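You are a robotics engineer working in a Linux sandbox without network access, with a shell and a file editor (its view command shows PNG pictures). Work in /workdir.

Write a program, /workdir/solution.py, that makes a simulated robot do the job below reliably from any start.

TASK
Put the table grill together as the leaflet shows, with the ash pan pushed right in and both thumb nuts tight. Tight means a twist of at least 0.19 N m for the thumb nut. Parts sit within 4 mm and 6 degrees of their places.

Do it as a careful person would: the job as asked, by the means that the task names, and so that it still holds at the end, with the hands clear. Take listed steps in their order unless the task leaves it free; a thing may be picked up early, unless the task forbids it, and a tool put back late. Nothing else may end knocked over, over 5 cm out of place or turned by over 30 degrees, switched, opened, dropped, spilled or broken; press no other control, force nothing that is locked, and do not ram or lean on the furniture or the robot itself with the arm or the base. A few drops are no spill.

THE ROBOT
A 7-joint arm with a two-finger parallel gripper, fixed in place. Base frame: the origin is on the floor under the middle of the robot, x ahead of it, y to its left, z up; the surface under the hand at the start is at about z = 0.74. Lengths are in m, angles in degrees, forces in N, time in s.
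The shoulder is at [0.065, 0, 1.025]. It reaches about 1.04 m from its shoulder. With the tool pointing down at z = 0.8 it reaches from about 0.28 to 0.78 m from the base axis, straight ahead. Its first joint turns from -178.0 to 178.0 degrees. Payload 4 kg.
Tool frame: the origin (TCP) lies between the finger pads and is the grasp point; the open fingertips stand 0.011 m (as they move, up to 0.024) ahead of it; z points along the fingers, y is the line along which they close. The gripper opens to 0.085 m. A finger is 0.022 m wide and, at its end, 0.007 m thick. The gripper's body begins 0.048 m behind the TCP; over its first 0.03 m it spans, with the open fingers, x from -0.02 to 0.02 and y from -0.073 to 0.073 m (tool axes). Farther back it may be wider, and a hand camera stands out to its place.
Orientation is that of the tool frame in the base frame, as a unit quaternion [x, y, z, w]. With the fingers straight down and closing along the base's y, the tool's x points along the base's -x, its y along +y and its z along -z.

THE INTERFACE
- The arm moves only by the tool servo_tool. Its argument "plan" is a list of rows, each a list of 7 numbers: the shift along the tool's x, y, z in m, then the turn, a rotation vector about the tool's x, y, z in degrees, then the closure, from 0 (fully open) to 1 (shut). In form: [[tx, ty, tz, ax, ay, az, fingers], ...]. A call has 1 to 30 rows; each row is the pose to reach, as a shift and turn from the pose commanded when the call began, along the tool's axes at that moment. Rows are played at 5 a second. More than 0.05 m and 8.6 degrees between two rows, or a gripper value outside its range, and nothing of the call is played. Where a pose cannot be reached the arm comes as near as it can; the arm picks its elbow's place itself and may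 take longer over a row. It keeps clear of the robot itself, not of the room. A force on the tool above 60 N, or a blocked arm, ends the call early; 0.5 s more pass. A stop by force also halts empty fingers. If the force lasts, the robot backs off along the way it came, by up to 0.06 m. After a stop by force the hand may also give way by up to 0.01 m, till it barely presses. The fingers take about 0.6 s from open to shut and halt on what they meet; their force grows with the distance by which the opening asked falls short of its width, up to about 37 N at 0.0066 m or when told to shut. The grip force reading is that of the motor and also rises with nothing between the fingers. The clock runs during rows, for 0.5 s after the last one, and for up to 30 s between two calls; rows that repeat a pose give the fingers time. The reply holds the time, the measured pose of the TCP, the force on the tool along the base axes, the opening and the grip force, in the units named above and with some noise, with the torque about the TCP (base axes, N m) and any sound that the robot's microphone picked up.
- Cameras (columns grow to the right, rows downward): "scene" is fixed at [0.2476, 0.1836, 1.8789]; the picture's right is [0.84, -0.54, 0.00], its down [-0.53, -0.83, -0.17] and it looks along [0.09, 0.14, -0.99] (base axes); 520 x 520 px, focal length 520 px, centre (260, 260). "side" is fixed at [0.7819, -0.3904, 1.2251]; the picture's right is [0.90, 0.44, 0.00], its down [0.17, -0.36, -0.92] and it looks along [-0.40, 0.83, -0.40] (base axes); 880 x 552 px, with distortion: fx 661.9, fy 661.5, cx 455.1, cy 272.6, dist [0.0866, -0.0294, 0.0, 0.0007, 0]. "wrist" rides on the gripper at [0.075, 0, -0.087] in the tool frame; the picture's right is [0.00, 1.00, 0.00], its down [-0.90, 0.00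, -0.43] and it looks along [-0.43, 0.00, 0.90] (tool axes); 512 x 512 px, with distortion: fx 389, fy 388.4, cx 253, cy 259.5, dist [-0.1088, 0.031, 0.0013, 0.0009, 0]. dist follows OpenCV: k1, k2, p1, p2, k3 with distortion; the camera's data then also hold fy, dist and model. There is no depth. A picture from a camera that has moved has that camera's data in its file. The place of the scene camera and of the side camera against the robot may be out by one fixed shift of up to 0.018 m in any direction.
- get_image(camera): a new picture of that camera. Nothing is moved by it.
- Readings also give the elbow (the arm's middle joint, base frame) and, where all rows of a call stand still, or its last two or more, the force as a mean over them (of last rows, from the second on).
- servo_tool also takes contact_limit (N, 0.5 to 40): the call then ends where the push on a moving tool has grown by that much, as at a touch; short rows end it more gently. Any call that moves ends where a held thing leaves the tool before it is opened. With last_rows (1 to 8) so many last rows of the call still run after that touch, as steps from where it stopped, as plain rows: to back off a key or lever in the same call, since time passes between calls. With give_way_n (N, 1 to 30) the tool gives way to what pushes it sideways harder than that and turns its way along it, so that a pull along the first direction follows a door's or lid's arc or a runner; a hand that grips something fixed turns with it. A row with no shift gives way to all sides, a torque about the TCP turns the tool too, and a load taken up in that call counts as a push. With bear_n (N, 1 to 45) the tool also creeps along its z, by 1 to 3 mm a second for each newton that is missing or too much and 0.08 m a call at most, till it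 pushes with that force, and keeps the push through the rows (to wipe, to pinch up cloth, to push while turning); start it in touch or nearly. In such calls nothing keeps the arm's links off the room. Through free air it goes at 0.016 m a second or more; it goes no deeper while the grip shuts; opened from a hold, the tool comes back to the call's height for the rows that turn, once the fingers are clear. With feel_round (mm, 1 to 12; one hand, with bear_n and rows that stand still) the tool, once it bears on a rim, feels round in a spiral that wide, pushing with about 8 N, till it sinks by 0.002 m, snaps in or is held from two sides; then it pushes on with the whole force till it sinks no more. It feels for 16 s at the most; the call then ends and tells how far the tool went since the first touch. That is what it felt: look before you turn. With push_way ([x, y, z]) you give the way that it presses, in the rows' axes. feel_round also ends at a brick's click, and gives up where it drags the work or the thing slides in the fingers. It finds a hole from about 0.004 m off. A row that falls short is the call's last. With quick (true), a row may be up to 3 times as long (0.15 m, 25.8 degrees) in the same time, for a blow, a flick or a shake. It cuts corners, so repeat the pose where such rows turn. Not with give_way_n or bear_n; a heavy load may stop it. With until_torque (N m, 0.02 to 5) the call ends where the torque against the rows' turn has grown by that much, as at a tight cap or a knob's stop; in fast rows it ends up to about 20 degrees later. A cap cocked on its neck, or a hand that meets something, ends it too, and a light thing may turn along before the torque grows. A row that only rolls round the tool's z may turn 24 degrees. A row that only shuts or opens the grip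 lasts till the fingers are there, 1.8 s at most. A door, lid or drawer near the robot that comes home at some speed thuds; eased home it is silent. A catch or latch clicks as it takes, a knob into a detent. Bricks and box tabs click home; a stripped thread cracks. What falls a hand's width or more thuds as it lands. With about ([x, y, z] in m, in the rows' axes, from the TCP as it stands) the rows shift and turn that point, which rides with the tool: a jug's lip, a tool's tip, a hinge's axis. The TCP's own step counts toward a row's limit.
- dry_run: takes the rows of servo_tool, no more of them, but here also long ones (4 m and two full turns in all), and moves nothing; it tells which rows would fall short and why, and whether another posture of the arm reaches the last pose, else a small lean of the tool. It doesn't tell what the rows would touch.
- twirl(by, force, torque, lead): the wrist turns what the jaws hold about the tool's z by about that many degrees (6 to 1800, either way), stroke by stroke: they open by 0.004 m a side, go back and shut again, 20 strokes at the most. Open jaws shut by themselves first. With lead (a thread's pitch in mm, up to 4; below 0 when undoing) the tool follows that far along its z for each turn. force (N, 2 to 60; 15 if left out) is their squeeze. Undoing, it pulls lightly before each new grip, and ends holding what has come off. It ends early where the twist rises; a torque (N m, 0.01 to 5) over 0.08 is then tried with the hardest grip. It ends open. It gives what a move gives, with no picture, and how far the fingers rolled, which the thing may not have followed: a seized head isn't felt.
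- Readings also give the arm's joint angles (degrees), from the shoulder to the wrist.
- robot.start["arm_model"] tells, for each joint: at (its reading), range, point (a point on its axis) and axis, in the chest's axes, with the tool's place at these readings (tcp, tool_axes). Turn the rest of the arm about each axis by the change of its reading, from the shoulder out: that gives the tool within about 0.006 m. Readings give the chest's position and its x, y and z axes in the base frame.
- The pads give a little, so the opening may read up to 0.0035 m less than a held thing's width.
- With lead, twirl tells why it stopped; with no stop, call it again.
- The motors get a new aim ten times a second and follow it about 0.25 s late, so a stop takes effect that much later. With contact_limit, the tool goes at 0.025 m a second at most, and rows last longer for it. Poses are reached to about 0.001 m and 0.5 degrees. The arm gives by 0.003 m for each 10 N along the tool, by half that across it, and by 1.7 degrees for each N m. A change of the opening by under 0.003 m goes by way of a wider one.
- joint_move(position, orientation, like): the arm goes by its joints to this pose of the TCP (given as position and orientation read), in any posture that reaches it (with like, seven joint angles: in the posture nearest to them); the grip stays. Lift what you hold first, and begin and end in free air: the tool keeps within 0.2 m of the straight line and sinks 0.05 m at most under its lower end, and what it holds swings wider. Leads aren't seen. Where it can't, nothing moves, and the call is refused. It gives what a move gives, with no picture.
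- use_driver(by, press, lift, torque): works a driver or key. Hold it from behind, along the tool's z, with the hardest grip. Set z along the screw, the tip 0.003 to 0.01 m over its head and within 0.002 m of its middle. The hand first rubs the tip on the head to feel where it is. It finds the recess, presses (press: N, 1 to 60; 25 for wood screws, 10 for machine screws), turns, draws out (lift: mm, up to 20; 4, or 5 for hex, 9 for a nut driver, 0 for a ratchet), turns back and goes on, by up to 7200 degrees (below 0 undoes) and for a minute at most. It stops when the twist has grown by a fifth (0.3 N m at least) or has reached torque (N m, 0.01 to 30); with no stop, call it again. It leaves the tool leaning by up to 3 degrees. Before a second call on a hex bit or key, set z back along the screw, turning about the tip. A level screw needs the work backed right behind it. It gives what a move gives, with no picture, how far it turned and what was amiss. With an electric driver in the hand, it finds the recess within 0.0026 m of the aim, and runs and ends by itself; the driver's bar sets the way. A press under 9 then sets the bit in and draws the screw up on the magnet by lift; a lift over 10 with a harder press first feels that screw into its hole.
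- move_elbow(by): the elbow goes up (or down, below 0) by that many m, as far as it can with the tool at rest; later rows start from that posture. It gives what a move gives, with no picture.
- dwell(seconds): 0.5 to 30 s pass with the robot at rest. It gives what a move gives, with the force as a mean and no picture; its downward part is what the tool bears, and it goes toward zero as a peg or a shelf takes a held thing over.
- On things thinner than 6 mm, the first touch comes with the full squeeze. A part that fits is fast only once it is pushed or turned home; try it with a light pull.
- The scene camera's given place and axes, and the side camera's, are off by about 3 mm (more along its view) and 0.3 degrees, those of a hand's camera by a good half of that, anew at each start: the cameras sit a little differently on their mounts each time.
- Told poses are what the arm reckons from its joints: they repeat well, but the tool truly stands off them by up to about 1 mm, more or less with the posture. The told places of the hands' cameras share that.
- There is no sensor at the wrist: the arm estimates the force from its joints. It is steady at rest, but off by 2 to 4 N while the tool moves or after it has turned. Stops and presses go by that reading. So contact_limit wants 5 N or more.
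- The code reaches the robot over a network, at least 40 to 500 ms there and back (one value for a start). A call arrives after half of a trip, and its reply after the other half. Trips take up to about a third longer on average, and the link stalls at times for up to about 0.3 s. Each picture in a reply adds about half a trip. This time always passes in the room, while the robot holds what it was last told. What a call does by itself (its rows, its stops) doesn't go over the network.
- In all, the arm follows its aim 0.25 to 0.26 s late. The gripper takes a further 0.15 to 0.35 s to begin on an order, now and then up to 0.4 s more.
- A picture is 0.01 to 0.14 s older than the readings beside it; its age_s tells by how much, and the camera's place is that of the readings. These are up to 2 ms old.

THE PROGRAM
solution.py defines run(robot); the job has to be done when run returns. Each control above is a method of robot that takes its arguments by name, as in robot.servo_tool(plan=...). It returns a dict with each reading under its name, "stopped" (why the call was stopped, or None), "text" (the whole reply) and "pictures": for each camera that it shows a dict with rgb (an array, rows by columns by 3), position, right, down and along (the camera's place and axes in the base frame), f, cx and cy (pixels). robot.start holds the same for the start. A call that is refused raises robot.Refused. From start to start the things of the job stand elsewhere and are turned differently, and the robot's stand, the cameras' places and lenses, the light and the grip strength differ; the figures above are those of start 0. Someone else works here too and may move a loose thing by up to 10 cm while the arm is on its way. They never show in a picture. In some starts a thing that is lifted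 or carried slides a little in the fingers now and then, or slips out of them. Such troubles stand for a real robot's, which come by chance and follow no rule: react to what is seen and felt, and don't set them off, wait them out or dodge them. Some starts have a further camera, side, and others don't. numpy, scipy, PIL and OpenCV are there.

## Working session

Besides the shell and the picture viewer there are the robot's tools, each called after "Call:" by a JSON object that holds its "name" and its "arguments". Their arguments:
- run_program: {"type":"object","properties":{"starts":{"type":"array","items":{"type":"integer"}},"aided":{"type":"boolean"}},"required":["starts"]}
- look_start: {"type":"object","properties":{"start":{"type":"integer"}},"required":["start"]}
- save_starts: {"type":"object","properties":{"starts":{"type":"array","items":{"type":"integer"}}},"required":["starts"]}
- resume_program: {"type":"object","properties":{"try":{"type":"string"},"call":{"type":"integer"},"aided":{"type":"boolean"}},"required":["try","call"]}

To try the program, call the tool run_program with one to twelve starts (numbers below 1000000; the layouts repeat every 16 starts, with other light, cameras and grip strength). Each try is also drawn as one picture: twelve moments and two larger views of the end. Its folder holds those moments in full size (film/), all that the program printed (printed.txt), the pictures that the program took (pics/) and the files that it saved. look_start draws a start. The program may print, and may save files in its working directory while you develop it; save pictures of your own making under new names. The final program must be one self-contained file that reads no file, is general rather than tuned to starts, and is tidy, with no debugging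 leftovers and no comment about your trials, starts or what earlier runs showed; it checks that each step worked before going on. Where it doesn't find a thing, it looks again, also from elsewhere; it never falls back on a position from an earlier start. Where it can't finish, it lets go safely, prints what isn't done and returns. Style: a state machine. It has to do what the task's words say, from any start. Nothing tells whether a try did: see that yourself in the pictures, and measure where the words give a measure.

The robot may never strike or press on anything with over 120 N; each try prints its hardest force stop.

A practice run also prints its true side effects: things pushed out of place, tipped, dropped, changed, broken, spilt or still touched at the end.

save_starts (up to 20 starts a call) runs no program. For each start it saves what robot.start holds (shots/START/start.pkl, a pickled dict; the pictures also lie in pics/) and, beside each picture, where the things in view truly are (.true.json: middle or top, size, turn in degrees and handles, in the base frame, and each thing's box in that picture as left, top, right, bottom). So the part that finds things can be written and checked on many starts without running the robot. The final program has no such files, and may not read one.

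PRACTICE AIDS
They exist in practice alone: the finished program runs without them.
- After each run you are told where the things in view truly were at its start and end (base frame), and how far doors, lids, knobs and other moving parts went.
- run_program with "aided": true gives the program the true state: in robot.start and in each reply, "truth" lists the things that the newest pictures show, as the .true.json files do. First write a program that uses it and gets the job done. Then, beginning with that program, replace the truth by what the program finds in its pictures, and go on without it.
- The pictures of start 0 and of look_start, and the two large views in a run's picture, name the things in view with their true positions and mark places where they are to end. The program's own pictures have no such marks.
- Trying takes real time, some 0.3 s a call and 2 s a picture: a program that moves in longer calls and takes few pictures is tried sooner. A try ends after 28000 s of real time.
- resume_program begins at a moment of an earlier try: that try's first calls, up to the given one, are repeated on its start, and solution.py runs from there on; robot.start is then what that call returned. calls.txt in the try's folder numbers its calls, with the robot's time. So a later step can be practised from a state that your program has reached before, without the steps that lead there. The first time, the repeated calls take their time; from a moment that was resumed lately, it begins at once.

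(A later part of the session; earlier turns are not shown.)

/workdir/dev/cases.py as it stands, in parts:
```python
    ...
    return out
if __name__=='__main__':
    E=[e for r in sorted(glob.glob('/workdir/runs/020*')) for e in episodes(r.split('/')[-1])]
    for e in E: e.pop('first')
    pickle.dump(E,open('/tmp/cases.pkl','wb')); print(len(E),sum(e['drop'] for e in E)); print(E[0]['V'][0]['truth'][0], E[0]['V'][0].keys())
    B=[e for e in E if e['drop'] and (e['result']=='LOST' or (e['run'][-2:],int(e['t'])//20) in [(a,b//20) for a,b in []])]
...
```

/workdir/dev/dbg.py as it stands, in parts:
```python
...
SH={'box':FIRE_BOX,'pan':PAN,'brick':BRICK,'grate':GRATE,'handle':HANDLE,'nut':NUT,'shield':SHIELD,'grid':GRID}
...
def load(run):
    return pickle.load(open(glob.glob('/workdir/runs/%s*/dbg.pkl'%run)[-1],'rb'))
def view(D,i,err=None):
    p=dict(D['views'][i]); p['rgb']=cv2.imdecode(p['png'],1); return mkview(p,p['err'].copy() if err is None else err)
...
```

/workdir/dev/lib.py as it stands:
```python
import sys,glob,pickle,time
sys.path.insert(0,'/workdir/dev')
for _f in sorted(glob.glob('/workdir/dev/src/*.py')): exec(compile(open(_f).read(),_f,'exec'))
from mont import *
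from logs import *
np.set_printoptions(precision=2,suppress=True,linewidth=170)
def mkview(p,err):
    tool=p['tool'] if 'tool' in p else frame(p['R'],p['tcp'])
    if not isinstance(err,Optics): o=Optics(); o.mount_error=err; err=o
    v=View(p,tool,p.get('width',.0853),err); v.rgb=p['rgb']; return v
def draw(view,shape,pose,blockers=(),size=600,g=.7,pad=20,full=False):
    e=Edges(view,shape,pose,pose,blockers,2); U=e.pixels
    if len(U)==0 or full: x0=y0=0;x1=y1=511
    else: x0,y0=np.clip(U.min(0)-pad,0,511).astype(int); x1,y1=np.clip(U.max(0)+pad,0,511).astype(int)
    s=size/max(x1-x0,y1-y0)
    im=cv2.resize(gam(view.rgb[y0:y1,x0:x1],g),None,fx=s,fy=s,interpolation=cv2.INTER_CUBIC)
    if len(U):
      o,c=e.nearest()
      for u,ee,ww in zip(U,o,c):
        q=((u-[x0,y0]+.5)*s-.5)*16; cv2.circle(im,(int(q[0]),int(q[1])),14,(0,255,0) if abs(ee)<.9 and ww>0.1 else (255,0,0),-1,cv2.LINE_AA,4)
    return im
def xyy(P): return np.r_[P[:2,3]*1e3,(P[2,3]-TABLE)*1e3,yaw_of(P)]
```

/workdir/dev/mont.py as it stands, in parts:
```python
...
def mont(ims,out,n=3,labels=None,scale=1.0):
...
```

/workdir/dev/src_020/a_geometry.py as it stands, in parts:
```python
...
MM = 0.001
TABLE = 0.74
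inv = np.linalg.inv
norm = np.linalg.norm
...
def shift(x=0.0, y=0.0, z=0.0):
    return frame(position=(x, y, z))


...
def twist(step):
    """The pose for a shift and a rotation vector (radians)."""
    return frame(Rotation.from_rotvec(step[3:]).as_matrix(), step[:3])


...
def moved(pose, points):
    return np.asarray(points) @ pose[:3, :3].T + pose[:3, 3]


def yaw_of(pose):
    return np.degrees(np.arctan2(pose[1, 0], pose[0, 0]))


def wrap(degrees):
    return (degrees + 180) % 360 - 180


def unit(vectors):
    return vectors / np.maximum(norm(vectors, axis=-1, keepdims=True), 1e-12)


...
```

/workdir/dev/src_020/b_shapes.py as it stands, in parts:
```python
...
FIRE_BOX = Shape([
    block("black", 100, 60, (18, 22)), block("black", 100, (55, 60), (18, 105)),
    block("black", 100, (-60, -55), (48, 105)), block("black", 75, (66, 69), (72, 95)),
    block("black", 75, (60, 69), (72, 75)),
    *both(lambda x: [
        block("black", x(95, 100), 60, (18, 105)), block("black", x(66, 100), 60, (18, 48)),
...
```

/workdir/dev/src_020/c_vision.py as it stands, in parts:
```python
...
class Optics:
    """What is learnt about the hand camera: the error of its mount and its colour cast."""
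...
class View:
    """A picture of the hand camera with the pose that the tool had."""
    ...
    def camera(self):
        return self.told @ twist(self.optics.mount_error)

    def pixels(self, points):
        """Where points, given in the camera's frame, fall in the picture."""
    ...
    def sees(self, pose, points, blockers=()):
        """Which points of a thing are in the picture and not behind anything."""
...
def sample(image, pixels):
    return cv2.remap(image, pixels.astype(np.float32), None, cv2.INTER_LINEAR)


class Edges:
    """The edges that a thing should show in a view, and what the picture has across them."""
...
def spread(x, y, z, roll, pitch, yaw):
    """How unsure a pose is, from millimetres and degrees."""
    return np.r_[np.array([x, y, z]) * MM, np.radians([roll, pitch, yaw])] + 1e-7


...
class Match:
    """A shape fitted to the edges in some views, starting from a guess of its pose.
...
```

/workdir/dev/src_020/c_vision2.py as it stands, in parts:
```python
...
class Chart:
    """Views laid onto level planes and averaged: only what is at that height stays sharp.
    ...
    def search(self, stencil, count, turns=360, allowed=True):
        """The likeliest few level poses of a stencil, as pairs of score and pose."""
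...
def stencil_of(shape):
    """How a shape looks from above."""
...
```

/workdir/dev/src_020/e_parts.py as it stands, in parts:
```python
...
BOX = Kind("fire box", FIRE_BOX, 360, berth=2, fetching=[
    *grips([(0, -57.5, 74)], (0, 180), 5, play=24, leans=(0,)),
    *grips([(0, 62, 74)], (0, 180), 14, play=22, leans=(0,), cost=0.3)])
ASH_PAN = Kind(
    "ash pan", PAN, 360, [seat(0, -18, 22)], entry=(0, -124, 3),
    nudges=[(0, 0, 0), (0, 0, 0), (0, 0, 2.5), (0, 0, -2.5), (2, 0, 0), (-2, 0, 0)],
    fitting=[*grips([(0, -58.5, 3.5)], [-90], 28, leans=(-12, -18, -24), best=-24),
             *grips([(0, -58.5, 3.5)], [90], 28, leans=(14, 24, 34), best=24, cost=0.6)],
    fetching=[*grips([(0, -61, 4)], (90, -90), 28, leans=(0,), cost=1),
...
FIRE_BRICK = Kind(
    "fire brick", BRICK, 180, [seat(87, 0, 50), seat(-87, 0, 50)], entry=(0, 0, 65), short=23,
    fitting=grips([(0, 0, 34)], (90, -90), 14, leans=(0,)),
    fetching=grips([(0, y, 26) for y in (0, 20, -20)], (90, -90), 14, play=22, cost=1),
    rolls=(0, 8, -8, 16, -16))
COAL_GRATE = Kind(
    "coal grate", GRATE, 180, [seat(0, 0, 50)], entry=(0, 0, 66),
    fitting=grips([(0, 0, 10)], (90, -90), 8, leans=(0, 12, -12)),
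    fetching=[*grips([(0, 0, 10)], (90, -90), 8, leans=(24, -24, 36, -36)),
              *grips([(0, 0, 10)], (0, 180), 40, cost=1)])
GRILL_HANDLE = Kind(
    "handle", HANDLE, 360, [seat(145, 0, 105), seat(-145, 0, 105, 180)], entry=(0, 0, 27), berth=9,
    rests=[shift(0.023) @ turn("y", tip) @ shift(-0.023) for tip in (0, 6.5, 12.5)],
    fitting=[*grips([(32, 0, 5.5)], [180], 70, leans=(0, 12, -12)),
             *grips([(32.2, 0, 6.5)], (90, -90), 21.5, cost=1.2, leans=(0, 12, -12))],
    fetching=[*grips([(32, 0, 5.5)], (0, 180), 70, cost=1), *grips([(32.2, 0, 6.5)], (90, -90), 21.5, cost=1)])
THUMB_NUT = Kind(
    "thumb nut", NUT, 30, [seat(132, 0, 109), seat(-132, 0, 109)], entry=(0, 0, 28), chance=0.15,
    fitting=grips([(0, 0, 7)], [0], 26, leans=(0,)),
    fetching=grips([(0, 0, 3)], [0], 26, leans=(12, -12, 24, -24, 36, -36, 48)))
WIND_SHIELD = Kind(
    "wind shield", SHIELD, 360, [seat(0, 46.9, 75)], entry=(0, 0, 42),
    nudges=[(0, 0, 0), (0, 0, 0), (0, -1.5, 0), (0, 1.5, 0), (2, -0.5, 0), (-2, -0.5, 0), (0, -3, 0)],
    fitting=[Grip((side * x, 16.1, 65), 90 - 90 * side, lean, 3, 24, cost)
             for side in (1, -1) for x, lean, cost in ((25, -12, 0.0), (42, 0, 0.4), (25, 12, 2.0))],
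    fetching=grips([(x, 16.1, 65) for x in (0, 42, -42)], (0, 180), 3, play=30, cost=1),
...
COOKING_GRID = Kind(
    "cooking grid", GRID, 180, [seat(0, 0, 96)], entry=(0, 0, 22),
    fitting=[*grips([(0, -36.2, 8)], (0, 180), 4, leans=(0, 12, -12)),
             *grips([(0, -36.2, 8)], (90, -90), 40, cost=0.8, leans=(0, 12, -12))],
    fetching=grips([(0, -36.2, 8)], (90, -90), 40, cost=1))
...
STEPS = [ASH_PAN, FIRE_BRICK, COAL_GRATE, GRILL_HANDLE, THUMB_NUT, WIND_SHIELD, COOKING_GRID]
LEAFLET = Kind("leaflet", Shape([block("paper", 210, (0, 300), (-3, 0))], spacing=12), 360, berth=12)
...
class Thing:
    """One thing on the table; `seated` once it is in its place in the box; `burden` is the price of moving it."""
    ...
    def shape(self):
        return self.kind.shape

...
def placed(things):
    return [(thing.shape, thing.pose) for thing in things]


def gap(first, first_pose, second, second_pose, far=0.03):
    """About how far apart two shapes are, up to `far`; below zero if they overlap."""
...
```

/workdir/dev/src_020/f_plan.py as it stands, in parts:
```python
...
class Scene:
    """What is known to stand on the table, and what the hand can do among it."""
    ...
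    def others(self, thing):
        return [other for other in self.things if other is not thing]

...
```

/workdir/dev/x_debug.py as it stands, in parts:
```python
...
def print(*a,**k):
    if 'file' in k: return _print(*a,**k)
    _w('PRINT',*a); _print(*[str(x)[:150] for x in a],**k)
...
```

View /tmp/m0.png

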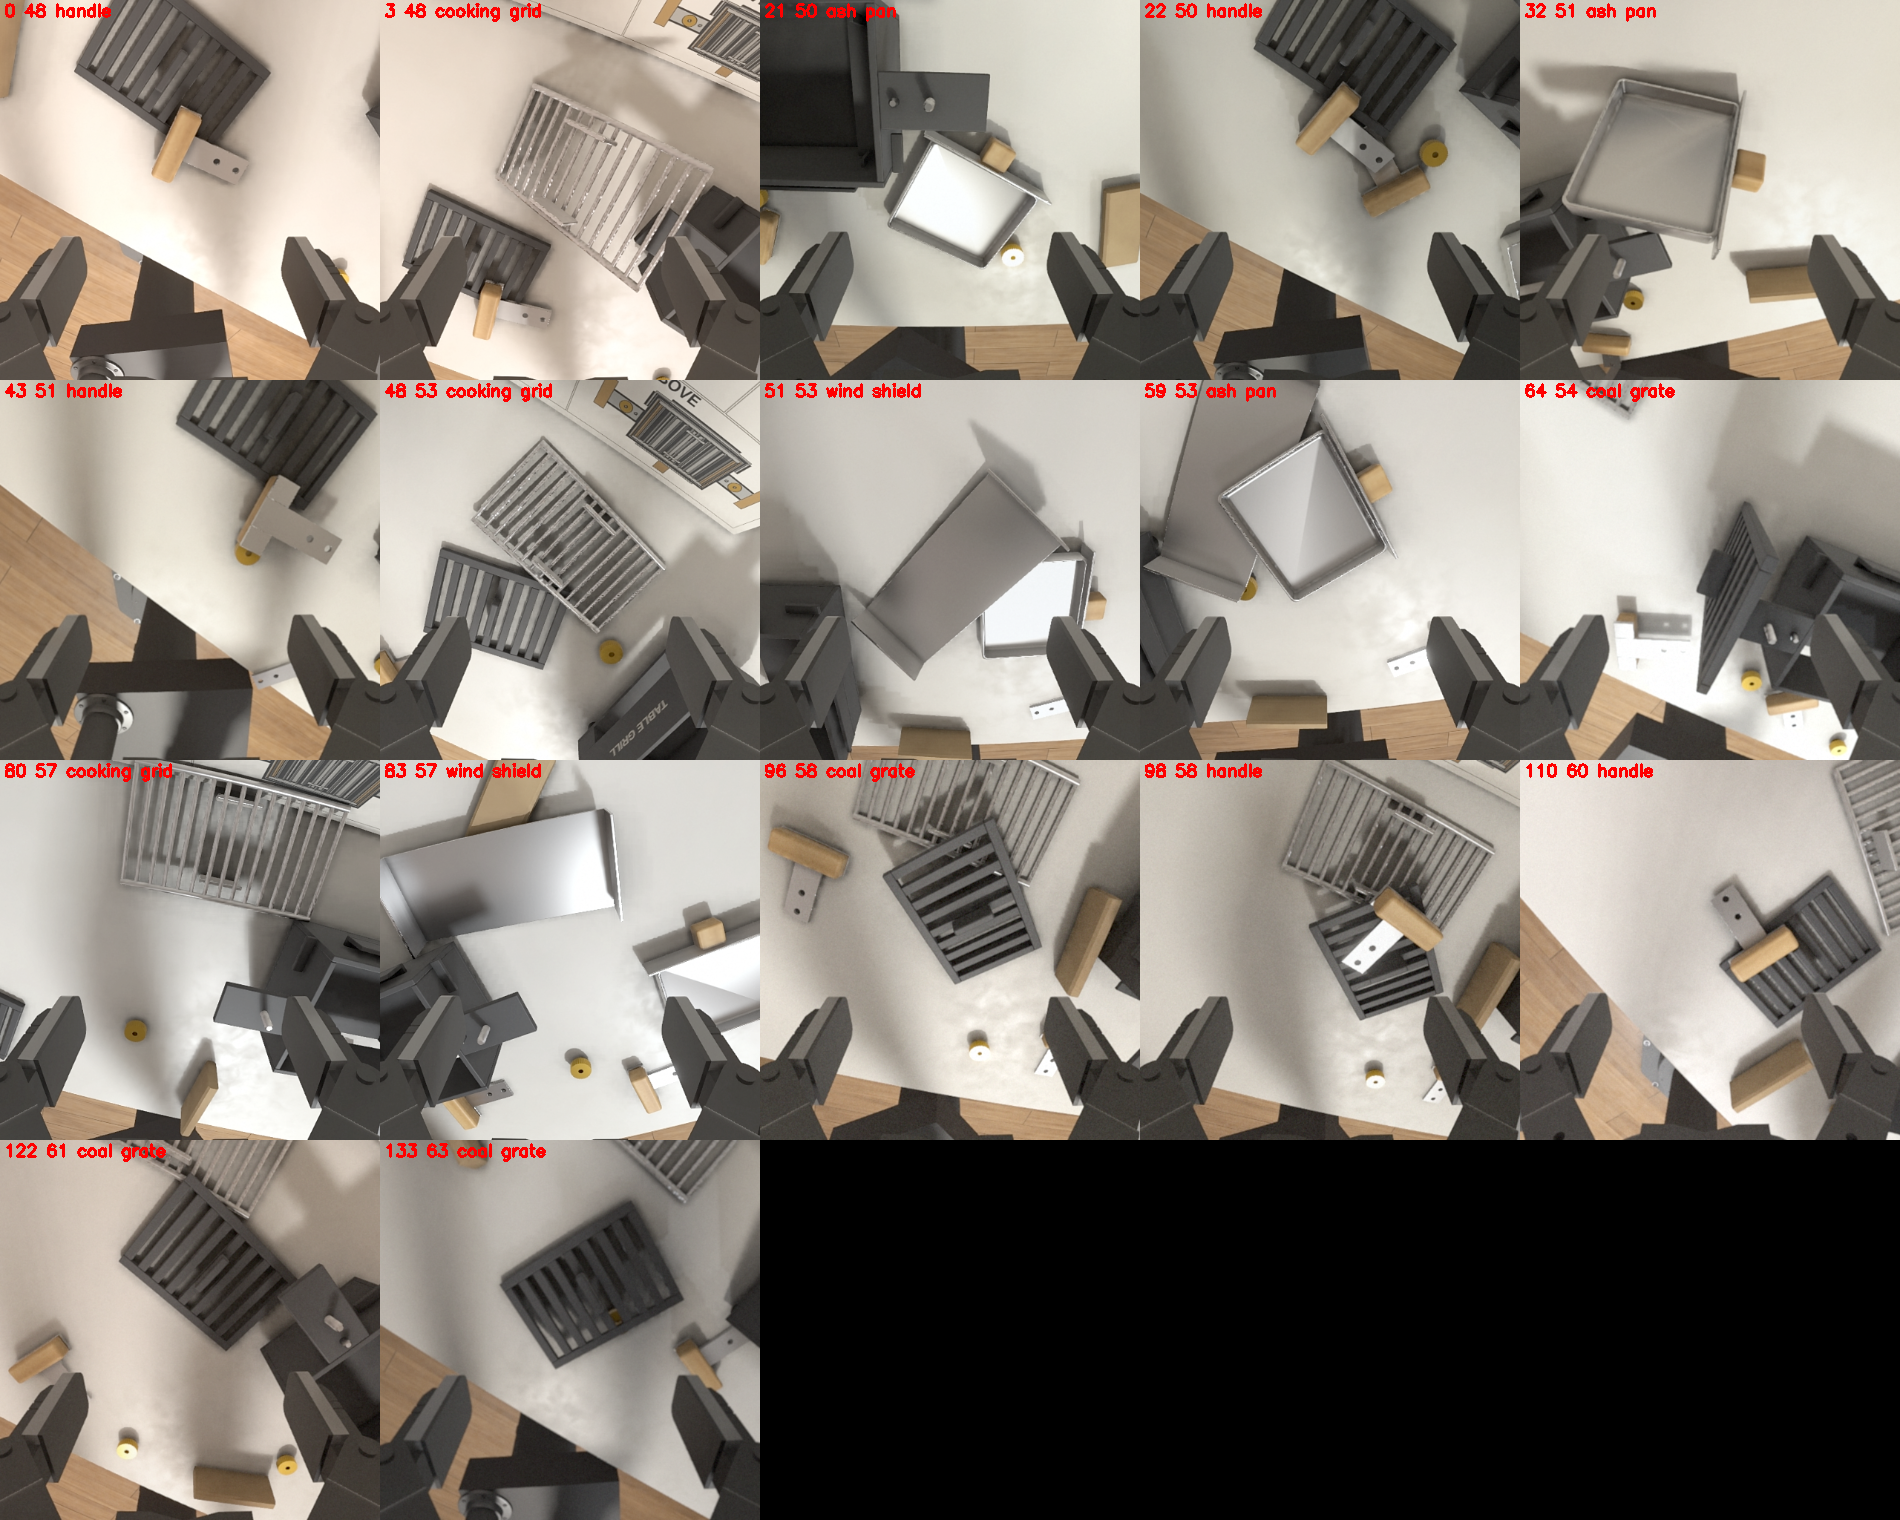

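```bash
cd /workdir/dev
cat > t24.py <<'E'
import os
os.environ['OPENBLAS_NUM_THREADS']='1'
from dbg import *
cv2.setNumThreads(1)
KN={'box':BOX,'pan':ASH_PAN,'brick':FIRE_BRICK,'grate':COAL_GRATE,'handle':GRILL_HANDLE,'nut':THUMB_NUT,'shield':WIND_SHIELD,'grid':COOKING_GRID,'leaflet':LEAFLET}
KN.update({n:k for K in STEPS for k in K.lies for n,s in SH.items() if s is k.shape})
def setup(e):
    op=Optics(); op.mount_error=e['V'][0]['err'].copy(); V=[]
    for p in e['V']:
        p=dict(p); p['rgb']=cv2.imdecode(p['png'],1); v=View(p,p['tool'],p['width'],op); v.rgb=p['rgb']; V.append(v)
    S=Scene()
    for n,P,seated,mine in e['V'][0]['scene']:
        t=Thing(KN[n],P); t.seated=seated; S.things.append(t)
        if mine: thing=t
        if n=='box': S.box=t
    return S,thing,V
def centre(kind,P):
    c=kind.upright.shape.corners.reshape(-1,3); return moved(P@kind.own_frame,(c.min(0)+c.max(0))/2)
def truth(e,kind,P):
    T=[t for v in e['V'] for t in v['truth'] if kind.name in t['name']]
    if not T: return None
    c=centre(kind,P); t=min(T,key=lambda t:norm(c-t['centre']))
    tilt=np.degrees(np.arccos(np.clip((P@kind.own_frame)[2,2],-1,1)))
    return norm(c-t['centre'])*1e3,tilt,t['tilt'],wrap(2*(yaw_of(P@kind.own_frame)-t['yaw']))/2
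E
cat > t25.py <<'E'
from t24 import *
def twists(steps):
    P=np.tile(np.eye(4),(len(steps),1,1)); P[:,:3,:3]=Rotation.from_rotvec(steps[:,3:]).as_matrix(); P[:,:3,3]=steps[:,:3]; return P
@functools.lru_cache(maxsize=None)
def spots_of(shape):
    rng=np.random.default_rng(0); faces=shape.halves.prod(1,keepdims=True)/shape.halves
    solid,axis=np.divmod(rng.choice(faces.size,120,p=faces.ravel()/faces.sum()),3)
    u=rng.uniform(-.75,.75,(120,3)); u[np.arange(120),axis]=rng.choice([-1,1],120)
    w=np.c_[0.4*(shape.paints=='black')-.2*shape.warm,np.where(shape.warm,.4,-.3)]
    return shape.middles[solid]+u*shape.halves[solid],w[solid]
def probes(view,shape,pose,blockers,rng):
    e=Edges(view,shape,pose,pose,blockers,0)
    k=rng.permutation(len(e.pixels))[:90]
    pts=shape.points[e.drawn][k]; rel=inv(view.camera)@pose
    t=unit(view.pixels(moved(rel,pts+shape.tangents[e.drawn][k]*MM))-view.pixels(moved(rel,pts)))
    c=t[:,1]**2-t[:,0]**2
    ax=np.abs(shape.tangents[e.drawn][k]).argmax(1); cnt=np.bincount(ax,minlength=3); ww=1/np.maximum(cnt,1)[ax]**.6; ww/=max(ww.sum(),1e-9)
    W=np.c_[c,-4*t[:,0]*t[:,1],-c,0*c,0*c,0*c]*ww[:,None]
    sp,w=spots_of(shape); s=view.sees(pose,sp,[(shape,pose),*blockers]); s&=np.cumsum(s)<=30
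    W2=np.c_[np.zeros((s.sum(),3)),w[s],np.zeros(s.sum())]/30
    return np.vstack([pts,sp[s]]).astype(np.float32),np.vstack([W,W2*CW]).astype(np.float32)
CW=1.0
def tumble(shape,start,views,blockers,rng,wide=1.0,N=300,rounds=12):
    corners=shape.corners.reshape(-1,3); mid=shift(*corners.mean(0)); pose=start
    cov=np.diag((spread(12,12,6,14,14,8)*wide)**2)
    for r in range(rounds):
        if r%3==0: pr=[probes(v,shape,pose,blockers,rng) for v in views]
        steps=rng.multivariate_normal(np.zeros(6),cov,N)
        at=shift(*(pose@mid)[:3,3]); P=at@twists(steps)@inv(at)@pose
        low=(P[:,2,:3]@corners.T).min(1)+P[:,2,3]-TABLE
        lift=np.clip(low,0,.025)-low; P[:,2,3]+=lift; steps[:,2]+=lift
        sc=0
        for v,(pts,W) in zip(views,pr):
            if not len(pts): continue
            R=(inv(v.camera)@P).astype(np.float32); L=pts@R[:,:3,:3].transpose(0,2,1)+R[:,None,:3,3]
            sc=sc+(sample(v.soft if r<SOFT else v.layers,v.pixels(L))*W).sum((1,2))
        if np.ndim(sc)==0: return pose,0
        el=steps[np.argsort(-sc)[:N//12]]
        pose=at@twist(el.mean(0))@inv(at)@pose; cov=.8*np.cov(el.T)+.3*cov
    return pose,np.sort(sc)[-5]/len(views)
SOFT=3
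def one(i):
    e=E[i]; S,thing,V=setup(e); t0=time.process_time(); rng=np.random.default_rng(0)
    for v in V: v.soft=cv2.GaussianBlur(v.layers,(0,0),.005*v.focal[0]/(1.15*(v.camera[2,3]-TABLE)))*[1.6,1.6,1.6,1,1,1]; v.soft=v.soft.astype(np.float32)
    c=thing.pose[:2,3]; chart=Chart(V,c-.32,c+.32,moved(S.box.pose,FIRE_BOX.corners)); others=S.others(thing)
    allowed=chart.off_floor&(norm(chart.cells-c,axis=2)<.2); out=[]
    hard=placed([o for o in others if o.seated or o.kind is LEAFLET])
    for kind in thing.kind.upright.lies:
        for score,g in chart.search(stencil_of(kind.shape),5,kind.turns,allowed):
            for wide in (.6,1.3):
                P,sc=tumble(kind.shape,g,V,hard,rng,wide)
                m=Match(kind.shape,P,V,spread(2,2,2,2,2,1.5),blockers=hard)
                pen=min(gap(kind.shape,m.pose,o.shape,o.pose) for o in others)
                out.append((m.quality,sc,score,pen*1e3,kind,m.pose,m.count))
    out.sort(key=lambda o:-o[0])
    s='%d %s %s %dv %.1fs'%(i,e['run'][-2:],e['name'],len(V),time.process_time()-t0)
    for o in out[:3]: s+=' | l%d q%.2f s%.2f p%.0f %s'%(o[4].upright.lies.index(o[4]),o[0],o[1],o[3],np.round(truth(e,o[4],o[5])).astype(int))
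    return s,draw(V[-1],out[0][4].shape,out[0][5],size=380,full=True)
E=pickle.load(open('/tmp/cases.pkl','rb'))
if __name__=='__main__':
    from multiprocessing import Pool
    I=[i for i,e in enumerate(E) if e['drop'] and e['result']=='LOST']; ims=[]
    for s,im in Pool(2).imap(one,I): print(s,flush=True); ims.append(im)
    mont(ims,'/tmp/m0.png',5,labels=I)
E
python3 t25.py
```

```text
0 48 handle 3v 5.9s | l0 q0.84 s1.12 p0 [1 1 0 0] | l0 q0.84 s1.16 p0 [1 1 0 0] | l0 q0.52 s0.77 p1 [65  4  0  0]
3 48 cooking grid 3v 4.5s | l0 q0.71 s1.12 p1 [ 1 39 39  0] | l0 q0.71 s1.05 p1 [ 1 39 39  0] | l0 q0.71 s1.06 p1 [ 1 39 39  0]
21 50 ash pan 3v 3.1s | l0 q0.66 s1.28 p-1 [2 1 0 0] | l0 q0.65 s1.34 p-1 [2 1 0 0] | l0 q0.65 s1.36 p-1 [2 1 0 0]
22 50 handle 3v 6.2s | l0 q0.84 s1.20 p1 [ 1 14 13  0] | l0 q0.84 s1.18 p1 [ 1 13 13  0] | l2 q0.57 s0.30 p-9 [167 126   0  18]
32 51 ash pan 3v 3.2s | l0 q0.73 s1.22 p1 [ 1 53 53  0] | l0 q0.73 s1.28 p1 [ 1 53 53  0] | l0 q0.33 s0.62 p4 [37 17 53  8]
43 51 handle 3v 8.7s | l2 q0.67 s0.90 p-0 [  2 174 173   1] | l2 q0.67 s0.90 p0 [  2 174 173   1] | l1 q0.40 s0.57 p30 [284  95 173 -63]
48 53 cooking grid 3v 6.2s | l0 q0.79 s1.15 p0 [1 4 5 0] | l0 q0.79 s1.14 p0 [1 4 5 0] | l0 q0.78 s1.16 p0 [1 4 5 0]
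51 53 wind shield 3v 8.3s | l1 q0.78 s1.26 p1 [ 1 76 75  0] | l1 q0.78 s1.31 p1 [ 1 76 75  0] | l1 q0.77 s1.30 p1 [ 1 76 75  0]
59 53 ash pan 3v 4.4s | l0 q0.64 s1.41 p-1 [3 5 7 0] | l0 q0.64 s1.41 p-1 [3 5 7 0] | l0 q0.63 s1.35 p-1 [3 5 7 0]
64 54 coal grate 3v 5.4s | l0 q0.35 s0.51 p-3 [226   2  92 -13] | l0 q0.30 s0.75 p-15 [91 19 92 -3] | l0 q0.29 s0.97 p1 [ 19  95  92 -23]
80 57 cooking grid 3v 6.1s | l0 q0.71 s1.00 p-1 [ 21   2 178   0] | l0 q0.71 s1.03 p-1 [ 21   2 178   0] | l0 q0.71 s1.02 p-1 [ 21   2 178   0]
83 57 wind shield 3v 8.2s | l1 q0.82 s1.08 p-6 [  1 104  77   0] | l1 q0.81 s1.09 p-6 [  1 104  77   0] | l1 q0.81 s1.07 p-6 [  1 104  77   0]
96 58 coal grate 3v 6.3s | l0 q0.71 s1.22 p0 [ 2 12 12  0] | l0 q0.70 s1.16 p0 [ 2 12 12  0] | l0 q0.70 s1.20 p0 [ 2 12 12  0]
98 58 handle 3v 8.1s | l0 q0.73 s0.90 p3 [ 2 11 12  0] | l0 q0.71 s0.98 p4 [ 1 11 12  0] | l2 q0.57 s0.88 p-1 [222 153  12  10]
110 60 handle 3v 8.0s | l0 q0.73 s1.11 p-1 [1 1 0 0] | l0 q0.73 s1.08 p-1 [1 1 0 0] | l0 q0.52 s1.02 p-4 [66 11  0  6]
122 61 coal grate 3v 4.9s | l0 q0.66 s1.30 p0 [3 2 3 0] | l0 q0.66 s1.32 p0 [3 2 3 0] | l0 q0.66 s1.21 p0 [3 2 3 0]
133 63 coal grate 3v 3.9s | l0 q0.57 s1.14 p-1 [ 1 10 10  0] | l0 q0.57 s1.06 p-1 [ 1 10 10  0] | l0 q0.57 s1.13 p-1 [ 1 10 10  0]
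```

```bash
cd /workdir/dev; sed -i 's/^SOFT=3/SOFT=int(os.environ.get("SOFT",3))/; s/for o in out\[:3\]: s+=/s+=" hits%d"%sum(apart(o[5],out[0][5])[0]<.004 for o in out)\n    for o in out[:1]: s+=/' t25.py; SOFT=0 python3 t25.py > /tmp/a.txt;  SOFT=3 python3 t25.py > /tmp/b.txt; paste /tmp/a.txt <(cut -d' ' -f5- /tmp/b.txt | sed 's/.*hits/hits/')
```

```text
0 48 handle 3v 6.3s hits2 | l0 q0.84 s1.12 p0 [1 1 0 0]	hits2 | l0 q0.84 s1.12 p0 [1 1 0 0]
3 48 cooking grid 3v 5.1s hits6 | l0 q0.71 s1.10 p1 [ 1 39 39  0]	hits6 | l0 q0.71 s1.12 p1 [ 1 39 39  0]
21 50 ash pan 3v 3.0s hits6 | l0 q0.66 s1.34 p-1 [2 1 0 0]	hits6 | l0 q0.66 s1.28 p-1 [2 1 0 0]
22 50 handle 3v 5.8s hits2 | l0 q0.84 s1.21 p1 [ 1 13 13  0]	hits2 | l0 q0.84 s1.20 p1 [ 1 14 13  0]
32 51 ash pan 3v 2.7s hits2 | l0 q0.73 s1.25 p1 [ 1 53 53  0]	hits2 | l0 q0.73 s1.22 p1 [ 1 53 53  0]
43 51 handle 3v 5.2s hits2 | l2 q0.68 s0.90 p-0 [  2 174 173   1]	hits2 | l2 q0.67 s0.90 p-0 [  2 174 173   1]
48 53 cooking grid 3v 3.8s hits4 | l0 q0.79 s1.16 p0 [1 4 5 0]	hits4 | l0 q0.79 s1.15 p0 [1 4 5 0]
51 53 wind shield 3v 4.6s hits4 | l1 q0.78 s1.24 p0 [ 1 76 75  0]	hits4 | l1 q0.78 s1.26 p1 [ 1 76 75  0]
59 53 ash pan 3v 2.7s hits4 | l0 q0.64 s1.44 p-1 [3 4 7 0]	hits4 | l0 q0.64 s1.41 p-1 [3 5 7 0]
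64 54 coal grate 3v 2.9s hits1 | l0 q0.38 s0.74 p-3 [233  13  92 -13]	hits1 | l0 q0.35 s0.51 p-3 [226   2  92 -13]
80 57 cooking grid 3v 3.7s hits7 | l0 q0.71 s0.91 p-1 [ 21   2 178   0]	hits9 | l0 q0.71 s1.00 p-1 [ 21   2 178   0]
83 57 wind shield 3v 4.7s hits5 | l1 q0.81 s1.06 p-6 [  1 103  77   0]	hits5 | l1 q0.82 s1.08 p-6 [  1 104  77   0]
96 58 coal grate 3v 3.5s hits7 | l0 q0.71 s1.14 p0 [ 2 12 12  0]	hits7 | l0 q0.71 s1.22 p0 [ 2 12 12  0]
98 58 handle 3v 4.8s hits2 | l0 q0.72 s0.94 p3 [ 2 11 12  0]	hits2 | l0 q0.73 s0.90 p3 [ 2 11 12  0]
110 60 handle 3v 4.7s hits2 | l0 q0.73 s1.10 p-1 [1 1 0 0]	hits2 | l0 q0.73 s1.11 p-1 [1 1 0 0]
122 61 coal grate 3v 3.5s hits6 | l0 q0.66 s1.34 p0 [3 3 3 0]	hits4 | l0 q0.66 s1.30 p0 [3 2 3 0]
133 63 coal grate 3v 4.1s hits7 | l0 q0.57 s1.14 p-1 [ 1 10 10  0]	hits7 | l0 q0.57 s1.14 p-1 [ 1 10 10  0]
```

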